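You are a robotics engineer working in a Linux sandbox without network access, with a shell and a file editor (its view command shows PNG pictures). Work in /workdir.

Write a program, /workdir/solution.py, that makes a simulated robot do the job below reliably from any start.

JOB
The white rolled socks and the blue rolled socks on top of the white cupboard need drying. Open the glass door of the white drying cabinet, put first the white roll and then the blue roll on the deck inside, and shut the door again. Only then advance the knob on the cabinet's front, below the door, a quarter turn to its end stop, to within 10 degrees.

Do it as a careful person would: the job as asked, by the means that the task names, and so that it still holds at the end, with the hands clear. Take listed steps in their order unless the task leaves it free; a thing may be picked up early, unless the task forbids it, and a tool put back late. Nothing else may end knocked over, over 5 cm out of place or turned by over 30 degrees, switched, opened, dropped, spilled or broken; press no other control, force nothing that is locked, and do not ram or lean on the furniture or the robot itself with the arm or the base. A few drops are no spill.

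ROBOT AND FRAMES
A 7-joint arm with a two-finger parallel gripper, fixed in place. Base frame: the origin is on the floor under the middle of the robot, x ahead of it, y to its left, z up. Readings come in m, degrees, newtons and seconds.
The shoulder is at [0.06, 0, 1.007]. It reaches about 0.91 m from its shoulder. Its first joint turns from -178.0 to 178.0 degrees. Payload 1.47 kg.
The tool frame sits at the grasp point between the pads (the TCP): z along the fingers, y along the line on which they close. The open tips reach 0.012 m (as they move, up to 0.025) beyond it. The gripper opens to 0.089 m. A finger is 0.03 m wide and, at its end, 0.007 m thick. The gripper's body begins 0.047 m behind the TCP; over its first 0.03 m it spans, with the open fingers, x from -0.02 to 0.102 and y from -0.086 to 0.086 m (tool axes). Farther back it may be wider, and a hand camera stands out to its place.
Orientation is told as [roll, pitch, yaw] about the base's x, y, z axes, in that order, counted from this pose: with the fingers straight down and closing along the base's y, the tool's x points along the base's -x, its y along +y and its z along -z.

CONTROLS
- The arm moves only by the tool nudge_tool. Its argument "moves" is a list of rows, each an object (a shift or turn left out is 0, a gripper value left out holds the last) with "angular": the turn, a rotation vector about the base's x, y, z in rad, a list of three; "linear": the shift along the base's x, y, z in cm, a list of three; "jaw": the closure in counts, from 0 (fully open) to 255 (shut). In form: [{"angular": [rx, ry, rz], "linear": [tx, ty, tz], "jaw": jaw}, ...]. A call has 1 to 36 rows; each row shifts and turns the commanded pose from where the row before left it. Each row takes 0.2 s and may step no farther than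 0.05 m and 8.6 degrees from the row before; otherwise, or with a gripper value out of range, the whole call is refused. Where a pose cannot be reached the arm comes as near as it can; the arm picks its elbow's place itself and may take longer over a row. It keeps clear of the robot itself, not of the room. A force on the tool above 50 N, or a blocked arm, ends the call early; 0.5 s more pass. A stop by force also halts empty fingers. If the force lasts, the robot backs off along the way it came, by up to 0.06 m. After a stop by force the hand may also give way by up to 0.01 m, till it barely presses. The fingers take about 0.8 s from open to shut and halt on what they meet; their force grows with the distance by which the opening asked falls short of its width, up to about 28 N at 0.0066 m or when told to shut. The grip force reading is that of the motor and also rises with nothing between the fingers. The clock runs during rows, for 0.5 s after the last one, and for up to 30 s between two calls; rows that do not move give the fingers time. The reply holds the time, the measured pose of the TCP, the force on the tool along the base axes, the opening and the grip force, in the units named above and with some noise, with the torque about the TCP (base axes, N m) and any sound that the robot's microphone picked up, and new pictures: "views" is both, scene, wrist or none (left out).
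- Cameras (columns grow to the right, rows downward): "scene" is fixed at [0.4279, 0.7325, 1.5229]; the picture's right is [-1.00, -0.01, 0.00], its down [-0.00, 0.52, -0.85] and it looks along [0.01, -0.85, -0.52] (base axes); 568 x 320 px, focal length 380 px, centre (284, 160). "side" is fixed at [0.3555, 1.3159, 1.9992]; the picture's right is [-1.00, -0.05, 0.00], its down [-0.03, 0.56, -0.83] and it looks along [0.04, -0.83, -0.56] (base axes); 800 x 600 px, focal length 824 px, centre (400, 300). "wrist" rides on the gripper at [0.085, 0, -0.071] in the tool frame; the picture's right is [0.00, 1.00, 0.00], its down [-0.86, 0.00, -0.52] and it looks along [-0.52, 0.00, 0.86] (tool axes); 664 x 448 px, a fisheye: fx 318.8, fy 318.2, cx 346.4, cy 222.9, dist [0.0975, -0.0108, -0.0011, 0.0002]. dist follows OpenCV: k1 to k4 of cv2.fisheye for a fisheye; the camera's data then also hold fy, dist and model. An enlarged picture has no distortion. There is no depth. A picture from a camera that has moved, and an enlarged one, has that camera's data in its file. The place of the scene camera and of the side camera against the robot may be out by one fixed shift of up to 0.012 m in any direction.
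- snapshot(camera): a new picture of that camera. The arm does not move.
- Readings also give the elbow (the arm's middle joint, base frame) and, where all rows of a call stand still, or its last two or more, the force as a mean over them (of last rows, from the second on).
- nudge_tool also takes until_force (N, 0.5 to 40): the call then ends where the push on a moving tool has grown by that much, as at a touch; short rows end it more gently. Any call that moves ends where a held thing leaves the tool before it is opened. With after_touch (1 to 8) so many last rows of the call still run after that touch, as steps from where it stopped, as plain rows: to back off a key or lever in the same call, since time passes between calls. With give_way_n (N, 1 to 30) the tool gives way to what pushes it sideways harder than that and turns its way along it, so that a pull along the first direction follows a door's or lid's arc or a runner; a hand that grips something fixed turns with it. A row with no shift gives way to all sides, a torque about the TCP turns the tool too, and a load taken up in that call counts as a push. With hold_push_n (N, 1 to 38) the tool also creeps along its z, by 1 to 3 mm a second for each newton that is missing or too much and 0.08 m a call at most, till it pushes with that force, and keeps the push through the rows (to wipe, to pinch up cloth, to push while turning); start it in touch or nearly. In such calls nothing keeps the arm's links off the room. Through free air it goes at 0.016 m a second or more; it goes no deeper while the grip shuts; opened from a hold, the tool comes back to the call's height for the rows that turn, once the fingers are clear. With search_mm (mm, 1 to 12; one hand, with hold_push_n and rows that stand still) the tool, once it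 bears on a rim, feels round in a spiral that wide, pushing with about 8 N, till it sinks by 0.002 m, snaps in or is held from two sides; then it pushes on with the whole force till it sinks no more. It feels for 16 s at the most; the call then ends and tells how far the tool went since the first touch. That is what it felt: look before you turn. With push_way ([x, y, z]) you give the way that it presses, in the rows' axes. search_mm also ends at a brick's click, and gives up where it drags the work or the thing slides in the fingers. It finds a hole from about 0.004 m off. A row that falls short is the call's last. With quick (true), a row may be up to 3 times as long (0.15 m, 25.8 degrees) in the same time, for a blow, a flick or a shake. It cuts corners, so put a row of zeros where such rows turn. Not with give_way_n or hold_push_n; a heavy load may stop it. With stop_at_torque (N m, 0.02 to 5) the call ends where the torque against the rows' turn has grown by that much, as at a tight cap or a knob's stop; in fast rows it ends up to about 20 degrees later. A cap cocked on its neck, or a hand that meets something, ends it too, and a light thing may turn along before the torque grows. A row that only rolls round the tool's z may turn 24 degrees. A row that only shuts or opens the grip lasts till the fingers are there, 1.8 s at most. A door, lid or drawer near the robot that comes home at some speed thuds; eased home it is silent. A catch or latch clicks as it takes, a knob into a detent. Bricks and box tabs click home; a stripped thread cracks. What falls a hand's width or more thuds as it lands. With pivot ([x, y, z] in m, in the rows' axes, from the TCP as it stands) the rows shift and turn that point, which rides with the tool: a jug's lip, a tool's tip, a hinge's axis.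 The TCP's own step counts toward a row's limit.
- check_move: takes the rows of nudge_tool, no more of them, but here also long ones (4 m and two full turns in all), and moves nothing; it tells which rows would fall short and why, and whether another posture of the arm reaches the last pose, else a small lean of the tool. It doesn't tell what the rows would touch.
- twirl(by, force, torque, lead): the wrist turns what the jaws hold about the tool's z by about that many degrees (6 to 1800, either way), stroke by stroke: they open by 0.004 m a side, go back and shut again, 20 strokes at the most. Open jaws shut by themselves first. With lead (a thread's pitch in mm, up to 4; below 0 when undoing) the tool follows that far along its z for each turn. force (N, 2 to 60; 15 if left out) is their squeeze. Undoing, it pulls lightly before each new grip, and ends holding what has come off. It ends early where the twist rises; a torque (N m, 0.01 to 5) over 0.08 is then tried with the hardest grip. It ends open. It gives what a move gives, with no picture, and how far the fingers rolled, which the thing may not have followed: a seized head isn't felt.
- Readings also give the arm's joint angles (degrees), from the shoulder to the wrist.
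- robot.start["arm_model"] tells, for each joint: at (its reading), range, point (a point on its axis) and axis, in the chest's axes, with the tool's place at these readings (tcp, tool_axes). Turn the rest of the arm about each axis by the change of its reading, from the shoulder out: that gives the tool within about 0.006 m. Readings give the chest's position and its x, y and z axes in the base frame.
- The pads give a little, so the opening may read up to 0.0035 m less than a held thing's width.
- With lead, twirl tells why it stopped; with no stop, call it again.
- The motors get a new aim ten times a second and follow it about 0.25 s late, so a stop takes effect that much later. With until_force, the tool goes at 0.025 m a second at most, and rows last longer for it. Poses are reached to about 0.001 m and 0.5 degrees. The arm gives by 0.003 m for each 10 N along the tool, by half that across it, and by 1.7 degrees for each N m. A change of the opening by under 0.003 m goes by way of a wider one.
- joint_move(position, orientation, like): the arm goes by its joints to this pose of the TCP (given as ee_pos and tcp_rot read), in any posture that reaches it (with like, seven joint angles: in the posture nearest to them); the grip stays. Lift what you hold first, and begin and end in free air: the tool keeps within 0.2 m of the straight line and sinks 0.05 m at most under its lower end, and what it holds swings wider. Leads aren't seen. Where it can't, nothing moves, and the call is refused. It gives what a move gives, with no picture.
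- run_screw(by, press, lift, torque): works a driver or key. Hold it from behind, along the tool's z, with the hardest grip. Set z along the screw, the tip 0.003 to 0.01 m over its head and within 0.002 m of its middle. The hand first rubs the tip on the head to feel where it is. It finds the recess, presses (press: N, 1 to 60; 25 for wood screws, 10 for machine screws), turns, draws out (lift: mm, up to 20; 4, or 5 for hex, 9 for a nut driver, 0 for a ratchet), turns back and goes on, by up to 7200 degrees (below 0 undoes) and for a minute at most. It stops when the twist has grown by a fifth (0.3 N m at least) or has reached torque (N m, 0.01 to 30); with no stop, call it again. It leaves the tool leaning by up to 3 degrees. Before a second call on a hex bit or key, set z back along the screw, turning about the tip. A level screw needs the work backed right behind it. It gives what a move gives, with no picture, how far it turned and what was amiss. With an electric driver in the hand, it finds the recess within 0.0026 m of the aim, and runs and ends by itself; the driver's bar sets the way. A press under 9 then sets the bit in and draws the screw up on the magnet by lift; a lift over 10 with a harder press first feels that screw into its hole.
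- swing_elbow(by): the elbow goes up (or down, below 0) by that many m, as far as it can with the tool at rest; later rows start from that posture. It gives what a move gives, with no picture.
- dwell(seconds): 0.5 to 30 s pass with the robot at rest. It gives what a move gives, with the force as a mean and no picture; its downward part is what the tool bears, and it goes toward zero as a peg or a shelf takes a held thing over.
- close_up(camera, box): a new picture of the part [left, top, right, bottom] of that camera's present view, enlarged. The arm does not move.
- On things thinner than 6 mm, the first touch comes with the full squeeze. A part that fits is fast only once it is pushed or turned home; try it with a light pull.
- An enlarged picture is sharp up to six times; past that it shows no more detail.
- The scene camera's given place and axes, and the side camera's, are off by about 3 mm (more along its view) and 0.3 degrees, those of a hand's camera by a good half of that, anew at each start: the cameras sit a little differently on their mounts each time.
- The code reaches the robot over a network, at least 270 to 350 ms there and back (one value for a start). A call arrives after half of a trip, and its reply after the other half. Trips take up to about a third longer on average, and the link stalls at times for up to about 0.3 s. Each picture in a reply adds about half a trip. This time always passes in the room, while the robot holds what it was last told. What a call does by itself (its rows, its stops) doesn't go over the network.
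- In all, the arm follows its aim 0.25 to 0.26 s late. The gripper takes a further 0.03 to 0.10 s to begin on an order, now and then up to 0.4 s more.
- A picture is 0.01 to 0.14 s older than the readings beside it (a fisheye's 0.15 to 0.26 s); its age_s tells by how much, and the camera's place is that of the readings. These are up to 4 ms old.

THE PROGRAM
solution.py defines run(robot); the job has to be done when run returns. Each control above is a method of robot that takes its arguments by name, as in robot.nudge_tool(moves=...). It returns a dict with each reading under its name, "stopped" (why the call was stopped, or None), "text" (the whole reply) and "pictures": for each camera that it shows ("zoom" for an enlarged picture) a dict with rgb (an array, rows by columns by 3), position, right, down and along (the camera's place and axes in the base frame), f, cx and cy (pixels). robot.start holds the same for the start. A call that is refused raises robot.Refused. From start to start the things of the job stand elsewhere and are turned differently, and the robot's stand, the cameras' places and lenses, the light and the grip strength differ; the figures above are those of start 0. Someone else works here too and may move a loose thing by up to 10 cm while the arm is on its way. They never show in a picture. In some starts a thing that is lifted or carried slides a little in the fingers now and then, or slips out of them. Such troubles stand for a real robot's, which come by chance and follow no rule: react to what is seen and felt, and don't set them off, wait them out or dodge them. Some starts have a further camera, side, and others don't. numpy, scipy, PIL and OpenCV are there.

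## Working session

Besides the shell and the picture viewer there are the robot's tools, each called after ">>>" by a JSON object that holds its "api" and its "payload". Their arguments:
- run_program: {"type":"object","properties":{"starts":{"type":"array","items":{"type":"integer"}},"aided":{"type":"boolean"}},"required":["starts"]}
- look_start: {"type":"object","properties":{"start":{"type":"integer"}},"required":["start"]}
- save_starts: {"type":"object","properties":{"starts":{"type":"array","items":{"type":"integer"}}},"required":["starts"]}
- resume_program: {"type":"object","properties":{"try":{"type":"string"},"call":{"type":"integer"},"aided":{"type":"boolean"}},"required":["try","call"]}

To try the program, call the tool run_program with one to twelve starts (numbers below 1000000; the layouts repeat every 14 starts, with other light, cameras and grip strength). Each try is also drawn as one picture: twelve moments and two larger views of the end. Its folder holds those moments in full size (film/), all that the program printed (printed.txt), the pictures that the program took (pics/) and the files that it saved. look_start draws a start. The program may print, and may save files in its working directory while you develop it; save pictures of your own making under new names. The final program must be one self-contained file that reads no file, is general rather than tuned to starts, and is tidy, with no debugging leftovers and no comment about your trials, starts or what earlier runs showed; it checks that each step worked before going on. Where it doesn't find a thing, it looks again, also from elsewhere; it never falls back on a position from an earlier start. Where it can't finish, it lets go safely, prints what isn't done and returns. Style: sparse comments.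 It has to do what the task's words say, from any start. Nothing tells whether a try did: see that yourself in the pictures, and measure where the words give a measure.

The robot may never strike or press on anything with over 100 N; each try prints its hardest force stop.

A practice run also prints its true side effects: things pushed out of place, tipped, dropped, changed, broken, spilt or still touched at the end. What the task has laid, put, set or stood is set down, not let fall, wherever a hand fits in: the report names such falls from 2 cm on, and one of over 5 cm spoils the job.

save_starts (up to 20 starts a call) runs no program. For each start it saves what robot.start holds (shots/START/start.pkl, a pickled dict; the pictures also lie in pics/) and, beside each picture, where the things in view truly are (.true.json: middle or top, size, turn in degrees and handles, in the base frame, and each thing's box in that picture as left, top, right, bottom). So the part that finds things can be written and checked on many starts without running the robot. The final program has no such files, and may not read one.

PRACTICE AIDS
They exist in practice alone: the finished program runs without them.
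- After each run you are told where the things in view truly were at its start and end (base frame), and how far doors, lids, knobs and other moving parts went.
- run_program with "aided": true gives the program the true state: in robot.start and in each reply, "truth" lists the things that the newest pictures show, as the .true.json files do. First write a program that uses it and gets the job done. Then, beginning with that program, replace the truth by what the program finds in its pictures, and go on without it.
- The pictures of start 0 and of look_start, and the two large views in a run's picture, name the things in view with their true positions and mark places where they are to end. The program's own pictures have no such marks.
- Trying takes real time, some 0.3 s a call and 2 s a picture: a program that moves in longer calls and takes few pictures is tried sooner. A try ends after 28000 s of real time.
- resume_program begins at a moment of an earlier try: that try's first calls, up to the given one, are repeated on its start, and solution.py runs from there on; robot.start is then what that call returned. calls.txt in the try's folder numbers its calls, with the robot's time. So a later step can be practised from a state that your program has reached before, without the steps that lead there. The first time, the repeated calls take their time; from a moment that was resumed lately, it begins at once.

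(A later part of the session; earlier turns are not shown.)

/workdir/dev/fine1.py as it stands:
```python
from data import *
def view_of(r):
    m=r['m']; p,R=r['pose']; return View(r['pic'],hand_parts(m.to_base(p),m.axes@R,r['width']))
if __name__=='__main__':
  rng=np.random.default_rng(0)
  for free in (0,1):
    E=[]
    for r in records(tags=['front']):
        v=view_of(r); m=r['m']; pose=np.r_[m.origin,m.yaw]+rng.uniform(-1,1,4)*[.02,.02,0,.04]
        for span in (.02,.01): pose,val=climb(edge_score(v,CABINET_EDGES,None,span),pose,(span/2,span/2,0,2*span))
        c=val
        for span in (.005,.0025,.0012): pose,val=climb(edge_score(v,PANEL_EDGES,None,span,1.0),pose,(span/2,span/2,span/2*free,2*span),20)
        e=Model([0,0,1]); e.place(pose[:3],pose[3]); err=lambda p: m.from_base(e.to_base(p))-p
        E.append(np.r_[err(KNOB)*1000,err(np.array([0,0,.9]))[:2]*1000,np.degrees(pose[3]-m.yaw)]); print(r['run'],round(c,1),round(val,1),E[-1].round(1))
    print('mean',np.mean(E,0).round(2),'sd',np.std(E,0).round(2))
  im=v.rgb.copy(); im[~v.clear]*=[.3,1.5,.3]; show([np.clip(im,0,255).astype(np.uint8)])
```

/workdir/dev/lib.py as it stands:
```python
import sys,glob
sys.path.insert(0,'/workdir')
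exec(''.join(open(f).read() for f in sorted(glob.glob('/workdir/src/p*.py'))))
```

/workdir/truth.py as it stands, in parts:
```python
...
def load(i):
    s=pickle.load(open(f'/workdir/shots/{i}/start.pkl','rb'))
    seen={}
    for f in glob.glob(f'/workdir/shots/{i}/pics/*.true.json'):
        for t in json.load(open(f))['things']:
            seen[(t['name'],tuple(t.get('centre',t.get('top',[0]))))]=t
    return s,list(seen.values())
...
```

```bash
cd /workdir; cat src/p6_job.py
```

```text
# ---------------------------------------------------------------- the job

FRONT_LOOK = np.array([0, -.17, .93]), (.3, .42)
LOOKOUTS = [((.07, .2, .83), (.32, .42), (-40, 40), (50, 85)), ((.2, .15, .83), (.3, .5), (-60, 10), (35, 70)),
            ((.1, -.17, .89), (.22, .35), (-35, 20), (15, 40)), ((.08, .42, .83), (.3, .42), (-10, 70), (45, 85)),
            ((.03, .15, .83), (.25, .35), (-90, 0), (55, 88)), ((.18, -.17, 1.13), (.3, .5), (-60, 10), (25, 70))]
LOW_GRIP, STEEP_GRIP, TIP_GRIP = ((18, 40), 24, .016), ((18, 85), 45, .011), ((12, 35), 24, .004)
RELEASE_WIDTH = 0.078


class Job:
    def __init__(self, robot):
        self.robot, self.arm = robot, Arm(robot)
        self.model, self.held = self.arm.model, None

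    # -------- looking

    def hand_view(self, picture):
        p, R = self.arm.pose()
        return View(picture, hand_parts(self.model.to_base(p), self.model.axes @ R, self.model.width))

    def look(self):
        return self.hand_view(self.robot.snapshot(camera='wrist')['pictures']['wrist'])

    def look_closer(self, view, place, radius):
        place, size = self.model.to_base(place), np.array(view.light.shape[::-1])
        half = np.clip(radius * view.pixels_per_m(place), 38, size[1] / 2 - 4)
        middle = np.clip(view.project(place), half, size - half)
        box = [int(x) for x in (*(middle - half), *(middle + half))]
        return self.hand_view(self.robot.close_up(camera='wrist', box=box)['pictures']['zoom'])

    def glances(self):
        """Growing sets of views of the room: the hand rises and turns its camera round."""
        views = [self.hand_view(picture) if camera == 'wrist' else View(picture)
                 for camera, picture in self.robot.start['pictures'].items()]
        yield views
        self.arm.shift(0.08 * UP, until_force=8)
        for roll in rad([75, 0, -75, -140]) * np.copysign(1, self.arm.q[6]):
            goal = np.r_[self.arm.q[:6], roll]
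            self.arm.move(*self.model.tool(line(self.arm.q[None], goal[None], 12)[0]), 0.03)
            views.append(self.look())
            yield views

    def find_cabinet(self):
        for views in self.glances():
            (best, pose), *others = cabinet_guesses(views, self.model.shoulder_in_base)
            rival = max([0] + [value for value, other in others if np.linalg.norm(other - pose) > 0.1])
            if best > max(22, rival + 5):
                break
        self.model.place(pose[:3], pose[3])
        if best < 12 or not self.measure_cabinet():
            raise Stuck('the drying cabinet is not to be seen')

    def measure_cabinet(self):
        """Place the cabinet's frame by near looks at its shut front; False if none fits."""
        guess, good_fit = np.r_[self.model.origin, self.model.yaw], 24
        for azimuth in (-45, 15), (-10, 20), (-45, -20), (-45, 15):
            if self.arm.travel(looking(*FRONT_LOOK, azimuth, (28, 64))) is None:
                continue
            pose, fit = cabinet_pose(self.look(), guess)
            if fit > good_fit and np.linalg.norm(pose - guess) < 0.12:
                self.model.place(pose[:3], pose[3])
                good_fit = fit
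            if good_fit > 32:
                break
        return good_fit > 24

    def see_roll(self, colour):
        """Look for a roll from where the hand is, and note its place; False if it doesn't show."""
        view = self.look()
        places = [p for surface in SURFACES.values() for p in roll_places(view, self.model, colour, surface)[:5]]
        places += [centre for name, (centre, _) in self.model.rolls.items() if name == colour]
        fits = sorted((fit_roll(view, self.model, colour, p) for p in places), key=lambda f: -f[2] * min(f[3], 1))
        for near, _, fit, shown in fits[:3]:
            if fit * shown > 0.2:
                centre, yaw, fit, shown = fit_roll(self.look_closer(view, near, 0.09), self.model, colour, near)
                if fit > 0.72 and shown > 0.5:
                    self.model.rolls[colour] = centre, yaw
                    return True
        return False

    def find_roll(self, colour, from_here=True):
        if from_here and self.see_roll(colour):
            return
        for target, *angles in LOOKOUTS:
            if self.arm.travel(looking(np.array(target), *angles)) is not None and self.see_roll(colour):
                return
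        raise Stuck(f'the {colour} roll is not to be seen')

    def has_moved(self, colour):
        before, _ = self.model.rolls[colour]
        self.find_roll(colour)
        return np.linalg.norm(self.model.rolls[colour][0] - before) > 0.015

    def see_door(self):
        """Note the door's angle if the picture shows another than was thought; False then."""
        angle, fit = door_angle(self.look(), self.model)
        if fit < 16 or abs(max(angle, 0) - self.model.door) < rad(3):
            return True
        self.model.door = max(angle, 0)
        return False

    def see_knob(self):
        return knob_angle(self.look_closer(self.look(), KNOB - [KNOB_DEPTH, 0, 0], 0.035), self.model)

    # -------- the door

    def swing_door(self, goal):
        arm, model, clicks = self.arm, self.model, self.arm.clicks
        for _ in range(8):
            arm.jaws(DOOR_WIDTH)
            end = max(goal, rad(2)) if abs(goal - model.door) < rad(66) else DOOR_HALF_OPEN
            way = arm.travel(swinging(model.door, end)) or arm.travel(swinging(model.door, (model.door + end) / 2))
            if way is None:
                raise Stuck('there is no free way to the handle')
            if not self.see_door():
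                continue
            P, R, shut = way.P[0], way.R[0], False
            held = arm.move(P[:DOOR_LEAD + 1], R[:DOOR_LEAD + 1], until_force=8) and 0.005 < arm.jaws(0) < 0.018
            if held:
                arm.guide(P[DOOR_LEAD:-DOOR_LEAD], R[DOOR_LEAD:-DOOR_LEAD])
                if goal == 0 and self.handle_angle() < rad(4.5):
                    bears = not arm.shift([0.03, 0, 0], 0.001, until_force=5)
                    shut = bears and self.handle_angle() < rad(3.5 if arm.clicks > clicks else 1.5)
                model.door = 0.0 if shut else max(self.handle_angle(), 0)
            arm.jaws(DOOR_WIDTH)
            arm.shift(-0.06 * arm.pose()[1][:, 2])
            if self.see_door() and (abs(model.door - goal) < rad(4) if goal else shut):
                return
            if model.door < rad(3) and (goal or not held):
                self.measure_cabinet()
        raise Stuck('the door does not follow the hand')

    def handle_angle(self):
        p, R = self.arm.pose()
        bar = p + 0.007 * R[:, 2]
        return wrap(np.arctan2(HANDLE[1], HANDLE[0]) - np.arctan2(bar[1], bar[0]))

    # -------- the rolls

    def pick(self, colour, grip):
        """Take a roll up; False if the arm has no such grip on it where it lies."""
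        arm, model = self.arm, self.model
        for _ in range(6):
            arm.jaws(OPEN)
            centre, yaw = model.rolls[colour]
            way = arm.travel(grasping(model, centre, yaw, *grip), model.without(colour))
            if way is None:
                return False
            if not self.see_roll(colour):
                self.find_roll(colour, from_here=False)
                continue

            seen, seen_yaw = model.rolls[colour]
            turned = wrap(seen_yaw - yaw, np.pi)
            P, R = seen + (way.P[0] - centre) @ turn(UP, turned).T, turn(UP, turned) @ way.R[0, 0]
            if (np.linalg.norm(seen - centre) > 0.012 or abs(turned) > rad(8)
                    or not arm.can_do(Ways(P[None], R[None], way.cost), model.without(colour))):
                continue
            if arm.move(P[:GRASP_LEAD + 1], R, until_force=4) and self.between_fingers(colour):
                if 0.03 < arm.jaws(0) < 0.068:
                    model.load = carried(*arm.pose(), seen, way.facts['along'][0] + turned)
                    self.held = colour
                    del model.rolls[colour]
                    arm.move(P[GRASP_LEAD + 1:], R)
                    return True
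                arm.jaws(OPEN)
            arm.move(P[0], R)
            self.find_roll(colour)
        raise Stuck(f'the {colour} roll escapes the fingers')

    def between_fingers(self, colour):
        centre, _ = self.model.rolls[colour]
        seen, _, fit, _ = fit_roll(self.look(), self.model, colour, centre)
        return fit > 0.4 and np.linalg.norm(seen - centre) < 0.012

    def set_down(self, setting):
        """Carry the held roll to a place and lower it till it bears; False if it is still held."""
        arm, model = self.arm, self.model
        for _ in range(4):
            way = arm.travel(setting(model.load), model.but(width=RELEASE_WIDTH))
            if way is None:
                return False
            P, R = way.P[0], way.R[0, 0]
            if arm.move(P, R, until_force=5) and not arm.shift(-0.03 * UP, 0.003, until_force=3):
                model.load = None
                arm.jaws(RELEASE_WIDTH)
                arm.move(P[-2::-1], R)
                model.rolls[self.held] = way.facts['centre'][0], way.facts['along'][0]
                return True

            # It touched too soon or not at all, so it hangs otherwise than was thought.
            p, _ = arm.pose()
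            nearest = np.linalg.norm(P - p, axis=1).argmin()
            arm.move(P[nearest::-1] + 0.003 * UP, R)
            model.load = model.load[0] + (0.015 if p[2] < P[-1, 2] - 0.025 else -0.012) * R[2], model.load[1]
        return False

    def park(self):
        if not self.set_down(lambda load: parking(self.model, load)):
            raise Stuck(f'there is no free place for the {self.held} roll')

    def stroke(self, colour, kind):
        """Move a roll with the shut finger tips; False if the arm has no such stroke."""
        arm = self.arm
        arm.jaws(0)
        rest = self.model.without(colour)
        way = arm.travel(kind(rest, *self.model.rolls[colour]), rest)
        if way is None:
            return False
        P, R = way.P[0], way.R[0, 0]
        if arm.move(P[:STROKE_LEAD], R, until_force=4):
            arm.move(P[STROKE_LEAD], R, 0.003, until_force=2)
            P = P[STROKE_LEAD + 1:-1] * [1, 1, 0] + arm.pose()[0] * UP
            if kind is rolling:
                arm.move(P, R, 0.002, hold_push_n=6, push_way=[0, 0, -1])
            else:
                arm.move(P, R, 0.005, until_force=10)
        arm.shift(0.06 * UP - 0.02 * R[:, 2])
        arm.jaws(OPEN)
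        return True

    def bring_nearer(self, colour):
        """Move a roll that is hard to take; False if the hand gets no hold on it at all."""
        try:
            if not (self.pick(colour, STEEP_GRIP) or self.stroke(colour, raking)
                    or self.pick(colour, TIP_GRIP) or self.stroke(colour, rolling)):
                return False
            if self.model.load is not None:
                self.park()
        except Slipped:
            self.arm.jaws(OPEN)
        self.find_roll(colour)
        return True

    def can_take(self, colour, grip, door):
        model = self.model.but(door=door, width=OPEN)
        return possible(model.without(colour), grasping(model, *model.rolls[colour], *grip), model)

    def can_move(self, colour, door):
        model = self.model.but(door=door, width=0)
        rest = model.without(colour)
        return (any(self.can_take(colour, grip, door) for grip in (STEEP_GRIP, TIP_GRIP))
                or any(possible(rest, kind(rest, *model.rolls[colour]), model) for kind in (raking, rolling)))

    def make_ready(self, colour):
        """See to it that the roll lies where it can be taken once the door is wide open."""
        for _ in range(7):
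            if self.can_take(colour, LOW_GRIP, DOOR_OPEN) or not self.bring_nearer(colour):
                return

    def prepare(self):
        self.find_roll('white', from_here=False)
        self.find_roll('blue')
        self.make_ready('white')
        self.make_ready('blue')

    def on_deck(self, colour):
        centre, yaw = self.model.rolls[colour]
        front = centre[0] - ROLL_HALF * abs(np.cos(yaw)) - ROLL_RADIUS * abs(np.sin(yaw))
        return abs(centre[2] - DECK - ROLL_RADIUS) < 0.02 and front > 0.027

    def stow(self, colour):
        for _ in range(10):
            if self.on_deck(colour):
                return
            try:
                if self.pick(colour, LOW_GRIP):
                    if not self.set_down(lambda load: stowing(load, colour == 'white')):
                        self.park()
                    self.find_roll(colour)
                elif not (self.bring_nearer(colour) or self.has_moved(colour)):
                    if not self.can_move(colour, DOOR_HALF_OPEN):
                        raise Stuck(f'the {colour} roll is out of reach')
                    self.swing_door(DOOR_HALF_OPEN)
                    self.make_ready(colour)
                    self.swing_door(DOOR_OPEN)
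            except Slipped:
                self.arm.jaws(OPEN)
                self.find_roll(colour)
        if not self.on_deck(colour):
            raise Stuck(f'the {colour} roll does not get onto the deck')

    def shut_door(self):
        if self.see_roll('white'):
            self.stow('white')
        self.swing_door(0)

    # -------- the knob

    def turn_knob(self):
        arm, angle = self.arm, 0.0
        for _ in range(5):
            arm.jaws(KNOB_OPENING)
            way = arm.travel(turning(rad(96) - angle), self.model.but(knob_in_the_way=False))
            if way is None:
                raise Stuck('there is no free way to the knob')

            # The knob is shallow, so the finger tips first feel for the panel behind it.
            P, R = way.P[0, KNOB_LEAD:-KNOB_LEAD], way.R[0, KNOB_LEAD:-KNOB_LEAD]
            if arm.move(P[0] - [0.01, 0, 0], R[0], until_force=4):
                arm.move(P[0] + [0.009, 0, 0], R[0], 0.0012, until_force=2.5)
            deeper = arm.pose()[0][0] - P[0, 0] - 0.004
            if deeper > -0.011:
                P = P + [deeper, 0, 0]
                if arm.move(P[0], R[0]) and 0.024 < arm.jaws(0) < 0.034:
                    arm.guide(P, R, stop_at_torque=0.4)
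            arm.jaws(KNOB_OPENING)
            arm.shift([-0.06, 0, 0.006])
            seen = self.see_knob()
            if seen is None and arm.travel(looking(KNOB, (.18, .26), (-30, 10), (15, 40))):
                seen = self.see_knob()
            if seen is None:
                raise Stuck('the mark on the knob is not to be seen')
            if seen > rad(85):
                return
            angle = max(seen, 0)
        raise Stuck('the knob does not follow the fingers')

    def withdraw(self):
        if self.model.load is not None:
            self.park()
        elif self.model.width < KNOB_OPENING - 0.005:
            self.arm.jaws(KNOB_OPENING)
        self.arm.travel(resting(self.model), tries=5)


def run(robot):
    warnings.simplefilter('ignore', RuntimeWarning)
    job = Job(robot)
    steps = [('find the cabinet', job.find_cabinet), ('find the rolls', job.prepare),
             ('open the door', lambda: job.swing_door(DOOR_OPEN)),
             ('put the white roll on the deck', lambda: job.stow('white')),
             ('put the blue roll on the deck', lambda: job.stow('blue')),
             ('shut the door', job.shut_door), ('turn the knob', job.turn_knob)]
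    for i, (_, step) in enumerate(steps):
        try:
            step()
        except (Stuck, robot.Refused) as reason:
            print(f'Stopped: {reason}. Not done:', '; '.join(name for name, _ in steps[i:]) + '.')
            break
    else:
        print('Both rolls are on the deck, the door is shut and the knob is at its end stop.')
    try:
        job.withdraw()
    except (Stuck, Slipped, robot.Refused) as reason:
        print('The hand could not draw back:', reason)
```

```bash
cd /workdir; cat src/p4_robot.py src/p5_sight.py; cat build.sh; cat dev/log.py dev/t_resume.py dev/variant.txt
```

```text
# ---------------------------------------------------------------- moving the real arm

class Arm:
    """The real arm, moved by poses in the cabinet's frame."""

    def __init__(self, robot):
        self.robot = robot
        start = robot.start
        self.model = Model(np.add(start['chest position'], start['arm_model']['point'][0]))
        self.clicks = 0
        self.note(start)

    def note(self, reply):
        self.reply, self.q = reply, rad(reply['joint angles'])
        self.clicks += 'click' in (reply.get('heard') or '')
        self.model.width = min(reply['gripper_width'], OPEN)
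        if self.model.load is not None and self.model.width < 0.02:
            self.model.load = None
            raise Slipped
        return reply

    def pose(self):
        R = Rotation.from_euler('xyz', self.reply['tcp_rot'], degrees=True).as_matrix() * [-1, 1, -1]
        return self.model.from_base(self.reply['ee_pos']), self.model.axes.T @ R

    def force(self):
        return np.asarray(self.reply['force']) @ self.model.axes

    def rows(self, P, R, pace, start=None):
        """The rows through the poses, and for each the pose that it heads for."""
        rows, goals = [], []
        here, axes = start or self.pose()
        for k, (p, r, most) in enumerate(zip(P, R, np.broadcast_to(pace, len(P)))):
            shift = self.model.axes @ (p - here)
            spin = self.model.axes @ Rotation.from_matrix(r @ axes.T).as_rotvec()
            n = int(max(np.linalg.norm(shift), np.linalg.norm(spin) / 4) / most) + 1
            rows += [{'linear': (100 * shift / n).tolist(), 'angular': (spin / n).tolist()}] * n
            goals += [k] * n
            here, axes = p, r
        return rows, goals

    def move(self, P, R, pace=0.02, start=None, **how):
        """Go through the poses; False if the arm was stopped on the way."""
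        P = np.reshape(P, (-1, 3))
        rows, _ = self.rows(P, np.broadcast_to(R, P.shape + (3,)), pace, start)
        for i in range(0, len(rows), 36):
            if self.note(self.robot.nudge_tool(moves=rows[i:i + 36], **how))['stopped']:
                if self.model.load is not None:
                    self.note(self.robot.dwell(seconds=0.8))
                return False
        return True

    def shift(self, by, pace=0.02, **how):
        p, R = self.pose()
        return self.move(p + by, R, pace, **how)

    def guide(self, P, R, **how):
        """Lead a hinged thing along the poses, giving way to where it pushes the hand."""
        P = P.copy()
        for i in range(0, len(P) - 1, 3):
            push = np.linalg.norm(self.force())
            P[i + 1:] += 0.00015 * max(push - 4, 0) * unit(self.force())
            if push > 35 or not self.move(P[i + 1:i + 4], R[i + 1:i + 4], 0.012, (P[i], R[i]), **how):
                return False
        return True

    def jaws(self, width):
        """Ask for an opening, and tell the one that comes about."""
        jaw = int(round(np.interp(width, [0, .0189, .0539, .072, OPEN], [255, 200, 100, 50, 0])))
        return self.note(self.robot.nudge_tool(moves=[{'jaw': jaw}]))['gripper_width']

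    def follow(self, P, R):
        """Go along a route piece by piece while the rest of it stays free, slowly where it is tight."""
        while len(P):
            _, fault, path = rate_route(self.model, self.q, P[None], R[None])
            if fault[0] > 0.003:
                return False
            pace = np.clip(0.006 + 0.8 * ndimage.minimum_filter1d(self.model.clearance(path[0]), 3), 0.012, 0.03)
            _, goals = self.rows(P, R, pace)
            n = max(goals[20], 1) if len(goals) > 24 else len(P)
            if not self.move(P[:n], R[:n], pace[:n]):
                return False
            P, R = P[n:], R[n:]
        return True

    def can_do(self, way, during):
        return rate(during, way, self.q[None])[1][0] < 0.002

    def travel(self, step, during=None, tries=16):
        """Go to where the step can begin; the way to do it from there, or None."""
        during, no_way, no_route = during or self.model, 0, 0
        for _ in range(tries):
            choices = search(during, step, self.model)
            if not len(choices[0]):
                no_way += 1
                if no_way == 3:
                    break
                continue
            found = plan(self.model, self.q, step, during, choices)
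            if found is None:
                no_route += 1
                if no_route % 3 == 0:
                    self.travel(resting(self.model), tries=2)
            elif self.follow(*found[:2]) and self.can_do(found[2], during):
                return found[2]
        return None


# ---------------------------------------------------------------- pictures

def blur(image, sigma):
    return cv2.GaussianBlur(image, (0, 0), sigma)


class View:
    """A picture and its camera, in the base frame."""

    def __init__(self, picture, hand=None):
        self.rgb = np.asarray(picture['rgb'], np.float32)
        self.light = np.log(self.rgb.mean(2) + 12)
        self.position = np.asarray(picture['position'], np.float32)
        self.axes = np.array([picture['right'], picture['down'], picture['along']], np.float32)
        self.centre = np.array([picture['cx'], picture['cy']], np.float32) - 0.5
        self.focus = np.array([picture['f'], picture.get('fy', picture['f'])], np.float32)
        self.fisheye = np.float32([*picture['dist'][::-1], 1]) if picture.get('model') == 'fisheye' else None
        clear = np.ones(self.light.shape, np.uint8)
        if self.fisheye is not None:
            rows, columns = np.indices(clear.shape)
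            clear[np.hypot(columns - self.centre[0], rows - self.centre[1]) > 1.13 * self.focus[0]] = 0
        for part in hand if hand is not None else ():
            cv2.fillConvexPoly(clear, self.outline(part).round().astype(np.int32), 0)
        self.clear = clear > 0

    def project(self, points):
        d = (np.asarray(points, np.float32) - self.position) @ self.axes.T
        if self.fisheye is None:
            scale = 1 / np.maximum(d[..., 2], 0.005)
        else:
            off = np.hypot(d[..., 0], d[..., 1]) + 1e-9
            angle = np.minimum(np.arctan2(off, d[..., 2]), 1.6)
            scale = angle * np.polyval(self.fisheye, angle * angle) / off
        return self.centre + self.focus * d[..., :2] * scale[..., None]

    def outline(self, points):
        return cv2.convexHull(self.project(points))[:, 0]

    def sample(self, image, points, outside=0.0):
        """Values of an image at a two-dimensional array of points."""
        return cv2.remap(image, self.project(points), None, cv2.INTER_LINEAR, borderValue=outside)

    def pixels_per_m(self, point):
        return self.focus[0] / np.linalg.norm(point - self.position)


def hand_parts(p, R, width):
    """Convex pieces that cover what the hand camera sees of the hand."""
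    pad, tip = width / 2, tip_reach(width)
    parts = [list(itertools.product((-.02, .022), (-.06, .06), (-.056, -.08)))]
    for s in (-1, 1):
        finger = list(itertools.product((-.018, .018), (s * (pad - .003), s * (pad + .012)), (tip + .003, tip - .05)))
        knuckle = list(itertools.product((-.02, .02), (s * pad, s * (pad + .024)), (tip - .038, tip - .07)))
        root = list(itertools.product((-.02, .02), (s * .015, s * .075), (-.05, -.08)))
        parts += [finger, knuckle + root]
    return [p + np.array(part) @ R.T for part in parts]


def edges(*rows):
    """Points on edges, the way to their dark side and the way that their face looks."""
    marks = [(p, dark, face) for a, b, n, dark, face in rows for p in np.linspace(a, b, n)]
    return np.array(marks, np.float32).swapaxes(0, 1)


FRONT, SIDE, DOWN, LEFT, RIGHT, IN = (-1, 0, 0), (0, 1, 0), (0, 0, -1), (0, 1, 0), (0, -1, 0), (1, 0, 0)
CABINET_EDGES = edges(
    ((0, -.025, .8645), (0, -.26, .8645), 8, DOWN, FRONT), ((0, -.025, .815), (0, -.2, .815), 6, UP, FRONT),
    ((0, -.03, .92), (0, -.03, 1.05), 4, RIGHT, FRONT), ((.005, -.287, .92), (.005, -.287, 1.05), 4, LEFT, FRONT),
    ((0, -.06, 1.073), (0, -.26, 1.073), 4, DOWN, FRONT), ((.012, -.06, .889), (.012, -.26, .889), 4, UP, FRONT),
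    ((.12, 0, 1.067), (.275, 0, 1.067), 5, DOWN, SIDE), ((.12, 0, 1.004), (.275, 0, 1.004), 5, UP, SIDE),
    ((.098, 0, 1.02), (.098, 0, 1.05), 3, IN, SIDE), ((.297, 0, 1.02), (.297, 0, 1.05), 3, FRONT, SIDE),
    ((-.044, .05, TOP), (-.044, .6, TOP), 7, FRONT, UP), ((.416, .05, TOP), (.416, .25, TOP), 3, IN, UP),
    ((.376, 0, .9), (.376, 0, 1.08), 3, IN, SIDE), ((.376, -.03, 1.102), (.376, -.31, 1.102), 3, IN, UP),
    ((.04, -.34, 1.102), (.34, -.34, 1.102), 3, RIGHT, UP))
PANEL_EDGES = edges(
    ((0, -.012, .8645), (0, -.33, .8645), 40, DOWN, FRONT), ((0, -.012, .815), (0, -.2, .815), 20, UP, FRONT),
    ((0, -.2835, .82), (0, -.2835, .854), 14, LEFT, FRONT), ((0, -.3275, .82), (0, -.3275, .854), 14, RIGHT, FRONT),
    ((0, -.288, .859), (0, -.323, .859), 8, UP, FRONT), ((0, -.03, .91), (0, -.03, 1.06), 24, RIGHT, FRONT))
DOOR_EDGES = edges(
    ((.003, -.03, .9), (.003, -.03, 1.06), 12, RIGHT, FRONT),
    ((.003, -.288, .9), (.003, -.288, 1.06), 24, LEFT, FRONT),
    ((.003, -.04, 1.073), (.003, -.28, 1.073), 24, DOWN, FRONT),
    ((.012, -.04, .889), (.012, -.28, .889), 24, UP, FRONT))


def edge_score(view, marks, poses, span, most=0.6):
    """How well edges match the picture at poses (x, y, z, yaw) of their frame; with no poses, that function."""
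    image = np.where(view.clear, blur(view.light, 0.7), np.float32(np.nan))
    points, dark, face = marks

    def score(poses):
        poses = np.asarray(poses, np.float32)
        axes = turn(UP, -poses[:, 3]).astype(np.float32)
        at, across = points @ axes + poses[:, None, :3], np.float32(span) * dark @ axes
        contrast = view.sample(image, at - across, np.nan) - view.sample(image, at + across, np.nan)
        facing = ((face @ axes) * unit(view.position - at)).sum(-1)
        return (np.clip(np.nan_to_num(contrast), -most, most) * np.clip(5 * facing, 0, 1)).sum(1)
    if poses is None:
        return score
    return np.concatenate([score(poses[i:i + 8000]) for i in range(0, len(poses), 8000)])


def climb(score, start, steps, rounds=12):
    """Improve a guess by trying all steps round it, with smaller ones where none helps."""
    moves = np.array(list(itertools.product(*[(0, -s, s) if s else (0,) for s in steps])))
    best = np.array(start, float)
    for _ in range(rounds):
        values = score(best + moves)
        best = best + moves[values.argmax()]
        if not values.argmax():
            moves = moves / 2
    return best, values.max()


def cabinet_guesses(views, shoulder):
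    """Poses of the cabinet's frame that fit the pictures, the best first, with their scores."""
    ahead, left, yaw = np.mgrid[.24:.96:.02, -.7:.3:.02, -np.pi:np.pi:rad(5)].reshape(3, -1)
    poses = np.c_[shoulder[:2] + ahead[:, None] * heading(yaw)[:, :2] + left[:, None] * heading(yaw + np.pi / 2)[:, :2],
                  np.zeros(len(yaw)), yaw]
    scores = sum(edge_score(v, CABINET_EDGES, poses, 0.02) for v in views)
    guesses = []
    for _ in range(12):
        pose = poses[scores.argmax()]
        scores[(np.linalg.norm(poses - pose, axis=1) < 0.1)] = -99
        for span in (0.016, 0.009):
            fits = [edge_score(v, CABINET_EDGES, None, span) for v in views]
            pose, value = climb(lambda p: sum(f(p) for f in fits), pose, (span / 2, span / 2, 0, 2 * span))
        guesses.append((value, pose))
    return sorted(guesses, key=lambda g: -g[0])


def cabinet_pose(view, guess):
    """The pose of the cabinet's frame from a near view of its front, and how well it fits."""
    for marks, spans, most in (CABINET_EDGES, (.02, .01), 0.6), (PANEL_EDGES, (.005, .0025, .0012), 1.0):
        for span in spans:
            guess, fit = climb(edge_score(view, marks, None, span, most), guess, (span / 2, span / 2, 0, 2 * span), 20)
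    return guess, fit


def likeness(view, colour, place):
    """For each pixel, from -1 to 1, how much it looks like the roll; 0 where nothing is seen."""
    mm = view.pixels_per_m(place) / 1000
    smooth = blur(view.rgb, max(0.4 * mm, 0.6)) + 10
    tint = smooth / smooth.mean(2, keepdims=True)
    blueness = (tint[..., 2] - tint[..., 0]) / (tint[..., 2] + tint[..., 0])
    if colour == 'blue':
        neutral = np.clip(np.percentile(blueness[view.clear], 30), -0.15, 0.08)
        return np.clip((blueness - neutral - 0.2) / 0.1, -1, 1) * view.clear

    # White knit differs from white paint by its fine pattern, which runs two ways at once.
    fine = max(0.45 * mm, 0.6)
    detail = blur(view.light, fine) - blur(view.light, 2.2 * fine)
    gx, gy = (cv2.Sobel(detail, -1, *way) * fine / 8 for way in ((1, 0), (0, 1)))
    xx, xy, yy = (blur(product, max(1.2 * mm, 1.5)) for product in (gx * gx, gx * gy, gy * gy))
    knit = np.sqrt(np.maximum((xx + yy) / 2 - np.hypot((xx - yy) / 2, xy), 1e-10))
    level = max(2.6 * np.percentile(knit[view.clear], 30), min(0.0022 * mm, 0.004))
    plain = np.linalg.norm(tint - np.median(tint[view.clear], 0), axis=2) < 0.2
    bright = view.light > np.median(view.light[view.clear]) - 1.3
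    like = np.where(plain & bright, np.clip(2 * np.log(knit / level), -1, 1), -1)
    return like.astype(np.float32) * view.clear


def roll_places(view, model, colour, surface):
    """Places on a surface where something like the roll shows, the likeliest first."""
    z, (x0, x1), (y0, y1) = surface
    grid = np.mgrid[x0 - .06:x1 + .06:.004, y0 - .06:y1 + .06:.004]
    grid = np.dstack([*grid, np.full(grid[0].shape, z + ROLL_RADIUS)])
    ahead = view.position + 0.35 * view.axes[2]
    flat = np.maximum(view.sample(likeness(view, colour, ahead), model.to_base(grid)), 0)
    score = blur(flat, 4) - blur(flat, 12)
    peaks = (score == ndimage.maximum_filter(score, 17)) & (score > 0.08)
    peaks &= ((grid[..., :2] > (x0, y0)) & (grid[..., :2] < (x1, y1))).all(-1)
    places = grid[peaks][np.argsort(-score[peaks])]
    sight_lines = line(places, model.from_base(view.position), 40)
    return places[(gap_to(places, CLUTTER) > 0.01) & (gap_to(sight_lines, CABINET) > 0).all(1)]


ROLL_SHAPE = np.array([(x * ROLL_HALF, k * .028 * np.cos(a), k * .028 * np.sin(a) - .0015)
                       for x, k in ((-1, .85), (-.9, 1), (.9, 1), (1, .85))
                       for a in np.arange(16) * np.pi / 8])


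def fit_roll(view, model, colour, near):
    """The lying roll whose outline fits best: centre, yaw, how well it fits and how much of it shows."""
    shrink = 3
    like, clear = (cv2.resize(np.float32(image), None, None, 1 / shrink, 1 / shrink, cv2.INTER_AREA)
                   for image in (likeness(view, colour, model.to_base(near)), view.clear))

    def outline(pose, size=1.0):
        points = size * ROLL_SHAPE @ turn(UP, pose[2]).T + (*pose[:2], near[2])
        return (view.outline(model.to_base(points)) + 0.5) / shrink - 0.5

    def inside(polygon):
        mask = np.zeros(like.shape, np.uint8)
        return cv2.fillConvexPoly(mask, np.int32(16 * polygon), 1, shift=4) > 0

    def score(poses):
        return np.array([like[inside(outline(pose))].sum() for pose in poses])

    starts = [climb(score, (*near[:2], yaw), (.012, .012, .3), 5) for yaw in np.arange(4) * np.pi / 4]
    pose, _ = climb(score, max(starts, key=lambda s: s[1])[0], (.004, .004, .12))
    body = inside(outline(pose))
    ring = inside(outline(pose, 1.5)) & ~inside(outline(pose, 1.15))
    share = [(like[part] > 0).sum() / (clear[part].sum() + 1) for part in (body, ring)]
    shown = clear[body].sum() / (cv2.contourArea(outline(pose)) + 1)
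    return np.r_[pose[:2], near[2]], wrap(pose[2], np.pi), share[0] - share[1], shown


def door_angle(view, model):
    """The door's angle at which its window's edges fit best, and how well."""
    angles = rad(np.arange(-3, 113, 0.25))
    poses = np.c_[np.tile(model.origin, (len(angles), 1)), model.yaw - angles]
    scores = sum(edge_score(view, DOOR_EDGES, poses, span, 0.3) for span in (0.003, 0.006))
    return angles[scores.argmax()], scores.max()


def knob_angle(view, model):
    """How far the red mark on the knob's face has turned from OFF; None if it doesn't show."""
    left, up = np.mgrid[-.018:.018:.0003, -.018:.018:.0003]
    face = KNOB + np.dstack([np.full(left.shape, -KNOB_DEPTH), left, up])
    colour = blur(view.sample(view.rgb, model.to_base(face)), 1) + 8
    redness = np.log(colour[..., 0] / colour[..., 1:].mean(2))
    redness = (redness - np.median(redness[np.hypot(left, up) < .011])) * (np.hypot(left, up) < .017)
    if redness.max() < 0.25:
        return None
    parts, _ = ndimage.label(redness > 0.5 * redness.max())
    mark = parts == parts.flat[redness.argmax()]
    spread, ways = np.linalg.eigh(np.cov(left[mark], up[mark]))
    if not spread[1] > max(4 * spread[0], 0.0012 ** 2):
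        return None
    return wrap(np.arctan2(ways[1, 1], ways[0, 1]) - np.pi / 4, np.pi) + np.pi / 4
#!/bin/bash
cd /workdir; cat src/p*.py > solution.py
if [ -n "$1" ]; then cat dev/watchdog.py >> solution.py; for f in "$@"; do cat dev/$f >> solution.py; done; fi
python -m py_compile solution.py && rm -rf __pycache__


import time,pickle,traceback
_run=run
def run(robot):
    wd=watchdog(2400); t0=time.time(); np.set_printoptions(precision=3,suppress=True,linewidth=200)
    CALLS=[]; logf=open('log.txt','w'); S={'truth':None,'depth':0,'job':None,'n':0}
    def log(*a): print('  '*S['depth']+' '.join(str(x) for x in a),file=logf,flush=True)
    def short(x):
        if isinstance(x,Ways): return 'way'
        if isinstance(x,View): return 'view'
        if callable(x): return getattr(x,'__qualname__','f').split('.')[0]
        if isinstance(x,Model): return 'm'
        if isinstance(x,(tuple,list)): return '('+' '.join(short(y) for y in x)+')'
        if isinstance(x,(float,np.floating)): return f'{x:.3f}'
        if isinstance(x,np.ndarray) and x.size>7: return 'arr'
        return str(x)
    class Proxy:
        start=robot.start; Refused=robot.Refused
        def __getattr__(self,name):
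            def call(**k):
                r=getattr(robot,name)(**k); S['n']+=1; j=S['job']
                CALLS.append((name,k,{a:b for a,b in r.items() if a not in('pictures','text')},j and dict(vars(j.model),rolls=dict(j.model.rolls))))
                if name=='snapshot' and 'truth' in r and j:
                    m=j.model; out=[]; p,R=j.arm.pose()
                    for t in r['truth']:
                        if t['name']=='rolled socks':
                            c=m.from_base(t['centre']); out.append(f"roll {c} {np.degrees(wrap(rad(t['yaw'])-m.yaw,np.pi)):.0f}"+(f" TOOL {(c-p)@R} axis {heading(rad(t['yaw'])-m.yaw)@R}" if m.load is not None and np.linalg.norm(c-p)<.08 else ''))
                        elif 'now' in t: out.append(f"{t['name'].split()[-1]} {t['now']}")
                    log('#',S['n'],'truth',' | '.join(out))
                if name in('nudge_tool','dwell'):
                    F=np.linalg.norm(r['force']); snd=[l for l in r['text'].split('\n') if 'ound' in l or 'thud' in l]
                    if r['stopped'] or F>12 or snd: log('#',S['n'],'t',r['time'],'F',round(F,1),'w',r['gripper_width'],r['stopped'],snd)
                return r
            return call
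    def trace(cls,name,enter=True):
        f=getattr(cls,name)
        def g(self,*a,**k):
            if cls is Job: S['job']=self
            if enter: log(name,*map(short,a),'@',S['n']); S['depth']+=1
            try: r=f(self,*a,**k)
            except Exception as e: log('!!',name,repr(e)); raise
            finally: S['depth']-=enter
            m=self.model; extra=''
            if name in('see_roll',) and r: extra=short(m.rolls[a[0]][0])+f' {np.degrees(m.rolls[a[0]][1]):.0f}'
            if name=='pick' and r: extra='load '+short(m.load); self.look()
            if name=='travel' and r is not None:
                extra='q '+str(np.degrees(self.q).round().astype(int))
                if m.load is not None: S['job'].look()
            if name=='guide': extra=f'F {self.force()}'
            if name=='find_cabinet' and 'truth' in robot.start:
                d=[t for t in robot.start['truth'] if t['name']=='shoe dryer door']
                if d: extra='hinge err '+short(m.from_base([*d[0]['pivot'][:2],0]))+f' yaw {np.degrees(m.yaw):.2f}'
            if r is not None or extra or name=='travel': log('->',name,*([] if enter else map(short,a)),'=',short(r),extra)
            return r
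        setattr(cls,name,g)
    for n in 'find_cabinet find_roll swing_door pick set_down park bring_nearer prepare stow turn_knob withdraw stroke make_ready measure_cabinet shut_door'.split():
        if hasattr(Job,n): trace(Job,n)
    for n in 'see_roll see_door see_knob between_fingers can_take can_move'.split():
        if hasattr(Job,n): trace(Job,n,False)
    for n in 'travel guide jaws'.split(): trace(Arm,n,False)
    G=globals()
    def ftrace(name,show):
        f=G[name]
        def g(*a,**k):
            r=f(*a,**k); s=show(a,r)
            if s: log('.',name,s)
            return r
        G[name]=g
    ftrace('door_angle',lambda a,r:f'{np.degrees(r[0]):.1f} {r[1]:.1f}')
    ftrace('cabinet_pose',lambda a,r:short(r))
    ftrace('cabinet_guesses',lambda a,r:short(r[:3]))
    ftrace('carried',lambda a,r:'raw '+short((a[2]-a[0])@a[1])+short(heading(a[3])@a[1]))
    ftrace('plan',lambda a,r:'NO ROUTE' if r is None else '')
    ftrace('search',lambda a,r:'NO WAY' if not len(r[0]) else '')
    ftrace('fit_roll',lambda a,r:short(r) if a[0].fisheye is None or sys._getframe(2).f_code.co_name=='between_fingers' else '')
    f0=Arm.follow
    def follow(self,P,R):
        r=f0(self,P,R)
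        if not r: log('. follow broke off')
        return r
    Arm.follow=follow
    try: _run(Proxy())
    except Exception: print(traceback.format_exc()[-900:])
    pickle.dump(CALLS,open('calls.pkl','wb')); log('real',round(time.time()-t0),'robot',S['job'].arm.reply['time']); wd.cancel()

# resume: place the cabinet from the truth, then go on from a given step
def _resume_run(robot):
    V=eval(open('/workdir/dev/variant.txt').read())
    robot.start.setdefault('arm_model',{'point':[[.06,0,0]]})
    job=Job(robot); m=job.model; th=robot.start['truth']
    d=[t for t in th if t['name']=='shoe dryer door'][0]
    m.place([*d['pivot'][:2],0],rad(V['yaw'])); m.door=rad(d['now']); m.rolls={k:(np.array([*c[:2],.8295]),rad(c[2])) for k,c in V['rolls'].items()}
    exec(V['do'],globals(),{'job':job})
run=_resume_run
dict(yaw=45,rolls={'blue':(-.001,.285,-86)},do="job.find_roll('white'); job.stow('white'); job.stow('blue'); job.shut_door(); job.turn_knob(); job.withdraw()")
```

```bash
cd /workdir; ls; ls -d */024* 2>/dev/null | head -20; ls dev; cat dev/mc2.py
```

```text
build.sh
dev
m_scene0.png
m_scene1.png
m_side0.png
m_side1.png
m_wrist0.png
m_wrist1.png
pics
runs
shots
solution.py
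src
src_013
src_018
src_024
src_handy
start0
t.png
tab.py
truth.py
runs/024_start200
runs/024_start201
runs/024_start202
runs/024_start203
runs/024_start204
runs/024_start205
runs/024_start206
runs/024_start207
runs/024_start208
runs/024_start209
runs/024_start210
runs/024_start211
avg1.py
cam0.py
carry.py
carve.py
carve2.py
coarse1.py
data.py
dbg32.py
dbg33.py
dbg34.py
door1.py
door2.py
fake.py
fine1.py
heard.py
heard2.py
kin0.py
lay.py
lib.py
log.py
mc.py
mc2.py
mont.py
ov1.py
ov2.py
overlay.py
rake0.py
roll1.py
roll2.py
route1.py
seq1.py
shape1.py
slides.py
static1.py
sum.py
sw0.py
t_data1.py
t_peek.py
t_peek2.py
t_phys1.py
t_rake.py
t_resume.py
t_sweep.py
t_wall.py
tail.py
tex1.py
variant.txt
wall0.py
watchdog.py
why.py
why11.py
why12.py
from static1 import *
import sys,multiprocessing as mp
def one(a):
    d,th=a; s,m,_=layout(6); v=.17
    c=np.array([m.shoulder[0]+np.sqrt(d*d-.177**2-(v-m.shoulder[1])**2),v,.83]); out=unit((c-m.shoulder)*[1,1,0]); y=np.arctan2(out[1],out[0])+rad(th)
    m.rolls={'a':(c,y)}
    def take(grip,door):
        k=m.but(door=door); return possible(k.without('a'),grasping(k,c,y,*grip),k)
    if take(LOW_GRIP,DOOR_OPEN): return 'low'
    if take(STEEP_GRIP,0.): return 'steep'
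    k=m.but(width=0); st=raking(k,c,y); t,Q,sc=search(k.without('a'),st,k)
    if len(t): return 'hook' if t[0,1]<.5 else 'nudge'
    return 'tip' if take(TIP_GRIP,0.) else '-'
if __name__=='__main__':
    D=[.89,.905,.92,.93,.94,.95,.96]; T=[-70,-45,-20,0,15,30,45,60,75,88]
    with mp.Pool(2) as p: R=p.map(one,[(d,t) for d in D for t in T],1)
    print('     ',*[f'{t:6d}' for t in T])
    for i,d in enumerate(D): print(f'{d:.3f}',*[f'{r:>6s}' for r in R[i*len(T):(i+1)*len(T)]])
```

```bash
cd /workdir; cat runs/024_start206/printed.txt | head -60; sed -n 55,125p runs/024_start206/calls.txt | cut -c1-200; ls runs/024_start206 runs/024_start206/pics | tail -70 | tr '\n' ' '
```

```text
Stopped: the blue roll is out of reach. Not done: put the blue roll on the deck; shut the door; turn the knob.
55 155.8 s nudge_tool
56 162.0 s nudge_tool
57 164.0 s nudge_tool
58 165.6 s dwell
59 167.1 s nudge_tool
60 169.8 s nudge_tool
61 170.2 s snapshot
62 171.2 s close_up
63 172.8 s nudge_tool
64 185.2 s nudge_tool
65 189.7 s nudge_tool
66 196.5 s nudge_tool
67 201.5 s nudge_tool
68 206.2 s nudge_tool
69 211.1 s nudge_tool
70 214.6 s nudge_tool
71 214.9 s snapshot
72 215.5 s close_up
73 220.8 s nudge_tool
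74 221.1 s snapshot
75 223.4 s nudge_tool
76 223.7 s snapshot
77 224.3 s close_up
78 225.6 s nudge_tool
79 226.9 s nudge_tool
80 228.9 s nudge_tool
81 234.8 s nudge_tool
82 239.7 s nudge_tool
83 241.7 s nudge_tool
84 245.5 s nudge_tool
85 249.1 s nudge_tool
86 252.8 s nudge_tool
87 254.5 s nudge_tool
88 256.4 s nudge_tool
89 256.7 s snapshot
90 257.3 s close_up
91 258.6 s nudge_tool
92 259.8 s nudge_tool
93 261.9 s nudge_tool
94 264.6 s nudge_tool
95 266.6 s nudge_tool
96 267.6 s snapshot
97 268.2 s close_up
98 271.1 s nudge_tool
99 277.4 s nudge_tool
100 282.3 s nudge_tool
101 286.7 s nudge_tool
runs/024_start206: calls.txt film film.png pics printed.txt solution.py  runs/024_start206/pics: 000_scene.json 000_scene.png 000_side.json 000_side.png 000_wrist.json 000_wrist.png 007_wrist.json 007_wrist.png 011_wrist.json 011_wrist.png 012_zoom.json 012_zoom.png 013_wrist.json 013_wrist.png 014_zoom.json 014_zoom.png 022_wrist.json 022_wrist.png 035_wrist.json 035_wrist.png 043_wrist.json 043_wrist.png 055_wrist.json 055_wrist.png 063_wrist.json 063_wrist.png 064_zoom.json 064_zoom.png 067_wrist.json 067_wrist.png 082_wrist.json 082_wrist.png 083_zoom.json 083_zoom.png 096_wrist.json 096_wrist.png 097_zoom.json 097_zoom.png 099_wrist.json 099_wrist.png 102_wrist.json 102_wrist.png 103_zoom.json 103_zoom.png 117_wrist.json 117_wrist.png 118_zoom.json 118_zoom.png 125_wrist.json 125_wrist.png 126_zoom.json 126_zoom.png 
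```

```bash
cd /workdir/dev; cat static1.py; OMP_NUM_THREADS=1 OPENBLAS_NUM_THREADS=1 timeout 500 python mc2.py
```

```text
from lib import *
import truth,time
np.set_printoptions(precision=3,suppress=True,linewidth=200)
def layout(i):
    s,th=truth.load(i); p,a=truth.cab(th); m=Model([.06,0,1.007]); m.place([*p,0],a)
    rolls=[(m.from_base(t['centre']),rad(t['yaw'])-a) for t in th if t['name']=='rolled socks']
    return s,m,rolls
if __name__=='__main__':
  for i in range(14):
    t0=time.time(); s,m,rolls=layout(i); m.rolls=dict(enumerate(rolls))
    if i==0: print(m.to_base(m.tool(rad(s['joint angles']))[0]),s['ee_pos'])
    def rep(m,o):
        w,Q,sc=postures(m,o); return f'{len(w):3d}/{sc[0]*1000:4.0f}' if len(w) else '  ---   '
    out=f'L{i:2d} look '+rep(m,look_options(m,np.array([0,-.17,.93]),(.3,.42),(-45,15),(15,50)))
    out+=' knob '+rep(m.but(width=KNOB_OPENING,knob_in_the_way=False),knob_options(rad(96)))
    for d in (90,100,108):
        md=m.but(door=rad(d)); out+=f'\n    door{d:3d} '+rep(m.but(width=DOOR_WIDTH),door_options(0,rad(d)))
        for k,(c,y) in enumerate(rolls):
            o=grasp_options(md.without(k),c,y,(18,68)); out+=f' | roll{k} {len(o.P):4d} '+rep(md.without(k),cheapest(o,600))
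        for dn in (25,40,55):
            R=aim(0,rad(dn)); load=carried(np.array([-.012,0,.008]),R,np.zeros(3),0.)
            out+=f' | deck{dn} '+rep(md.but(load=load,width=.075),deck_options(load,UP@R,True))
    print(out,round(time.time()-t0,1),flush=True)
         -70    -45    -20      0     15     30     45     60     75     88
0.890    low    low    low    low    low    low    low  steep  steep      -
0.905  steep    low    low    low    low    low    low  steep      -      -
0.920      -    low    low    low    low    low    low  steep      -      -
0.930      -    low    low    low    low    low    low  steep      -      -
0.940      -    tip    low    low    low    low    tip      -      -      -
0.950      -      -    tip  steep    tip    tip      -      -      -      -
0.960      -      -      -      -      -      -      -      -      -      -
```

```bash
cd /workdir; cat /tmp/crop.py; python /tmp/crop.py runs/024_start206/pics 096_wrist 097_zoom 099_wrist 103_zoom; cat dev/shape1.py | head -50; python - <<'E'
import json,glob
f=sorted(glob.glob('shots/*/pics/*scene.true.json'))[:1] or sorted(glob.glob('shots/*/*scene.true.json'))[:1]
print(f); print([t for t in json.load(open(f[0])) if 'sock' in str(t)])
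E
```

```text
from PIL import Image,ImageDraw
import sys
d=sys.argv[1]; fs=sys.argv[2:]
W=Image.new('RGB',(664*3,448*((len(fs)+2)//3)))
for i,f in enumerate(fs):
    im=Image.open(f'{d}/pics/{f}.png').convert('RGB').resize((664,448)); ImageDraw.Draw(im).text((10,10),f,fill=(255,255,0)); W.paste(im,(664*(i%3),448*(i//3)))
W.resize((W.width*3//4,W.height*3//4)).save('/workdir/t.png')
from fine1 import *
def inside(v,e,pts):
    mask=np.zeros(e.shape,np.uint8); cv2.fillConvexPoly(mask,(v.outline(pts)*16).round().astype(np.int32),1,shift=4)
    return cv2.mean(e,mask)[0]*cv2.countNonZero(mask)
ims=[]; E={'white':[],'blue':[]}
for r in records(tags=['prezoom','rollzoom']):
    v=view_of(r); m=r['m']
    k=np.argmin([np.linalg.norm(v.project(m.to_base(c))-332) for c,y in r['rolls']]); c,y=r['rolls'][k]
    col='blue' if v.sample(likeness(v,'blue',m.to_base(c)),m.to_base(c)[None,None])[0,0]>0 else 'white'
    e=likeness(v,col,m.to_base(c))
    def pts(p): return m.to_base(c+[0,0,p[5]-.03]+(roll_shape(p[3],p[4],p[5])+[p[0],p[1],0])@turn(UP,y+p[2]).T)
    f=lambda p: -inside(v,e,pts(p*.001))
    x0=np.array([0,0,0,42,27,27.]); res=minimize(f,x0,method='Nelder-Mead',options=dict(initial_simplex=np.r_[x0[None],x0+np.diag([3,3,60,3,3,3])],maxfev=500))
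    p=res.x; E[col].append(np.r_[p,r['tag']=='prezoom']); 
    im=v.rgb.astype(np.uint8).copy(); im[(e>0)&~ndimage.binary_erosion(e>0,iterations=2)]=(255,0,0); cv2.polylines(im,[v.outline(pts(p*.001)).astype(np.int32)],True,(0,255,0),2); ims.append(fit(im,200))
for k,a in E.items():
    a=np.array(a)
    for t in (0,1): b=a[a[:,6]==t,:6]; print(k,t,len(b),np.median(b,0).round(1),b.std(0).round(1))
show(ims,cols=8)
['shots/0/pics/000_scene.true.json']
[]Traceback (most recent call last):
  File "/tmp/crop.py", line 6, in <module>
    im=Image.open(f'{d}/pics/{f}.png').convert('RGB').resize((664,448)); ImageDraw.Draw(im).text((10,10),f,fill=(255,255,0)); W.paste(im,(664*(i%3),448*(i//3)))
       ~~~~~~~~~~^^^^^^^^^^^^^^^^^^^^^
    fp = builtins.open(filename, "rb")
FileNotFoundError: [Errno 2] No such file or directory: 'runs/024_start206/pics/pics/096_wrist.png'
```

View /workdir/t.png

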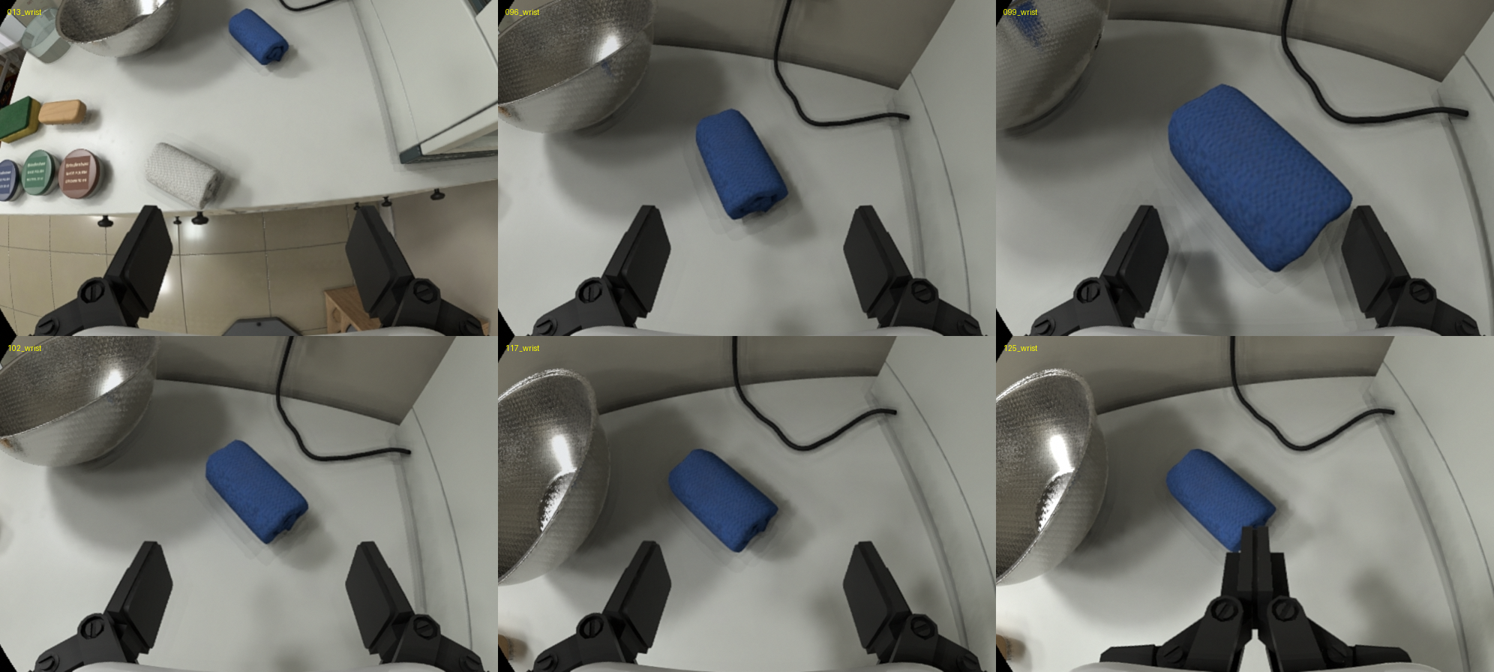

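```bash
cd /workdir; cat > solution.py <<'E'
import pickle
def run(robot):
    s=robot.start
    r=robot.snapshot(camera='wrist')
    print(s.get('ee_pos'),s.get('tcp_rot'),s.get('joint angles'),s.get('gripper_width'))
    for t in r['truth']:
        if 'sock' in t['name'] or 'door' in t['name']: print(t)
    pickle.dump((dict(s),r),open('state.pkl','wb'))
E
```

```text
(no output)
```

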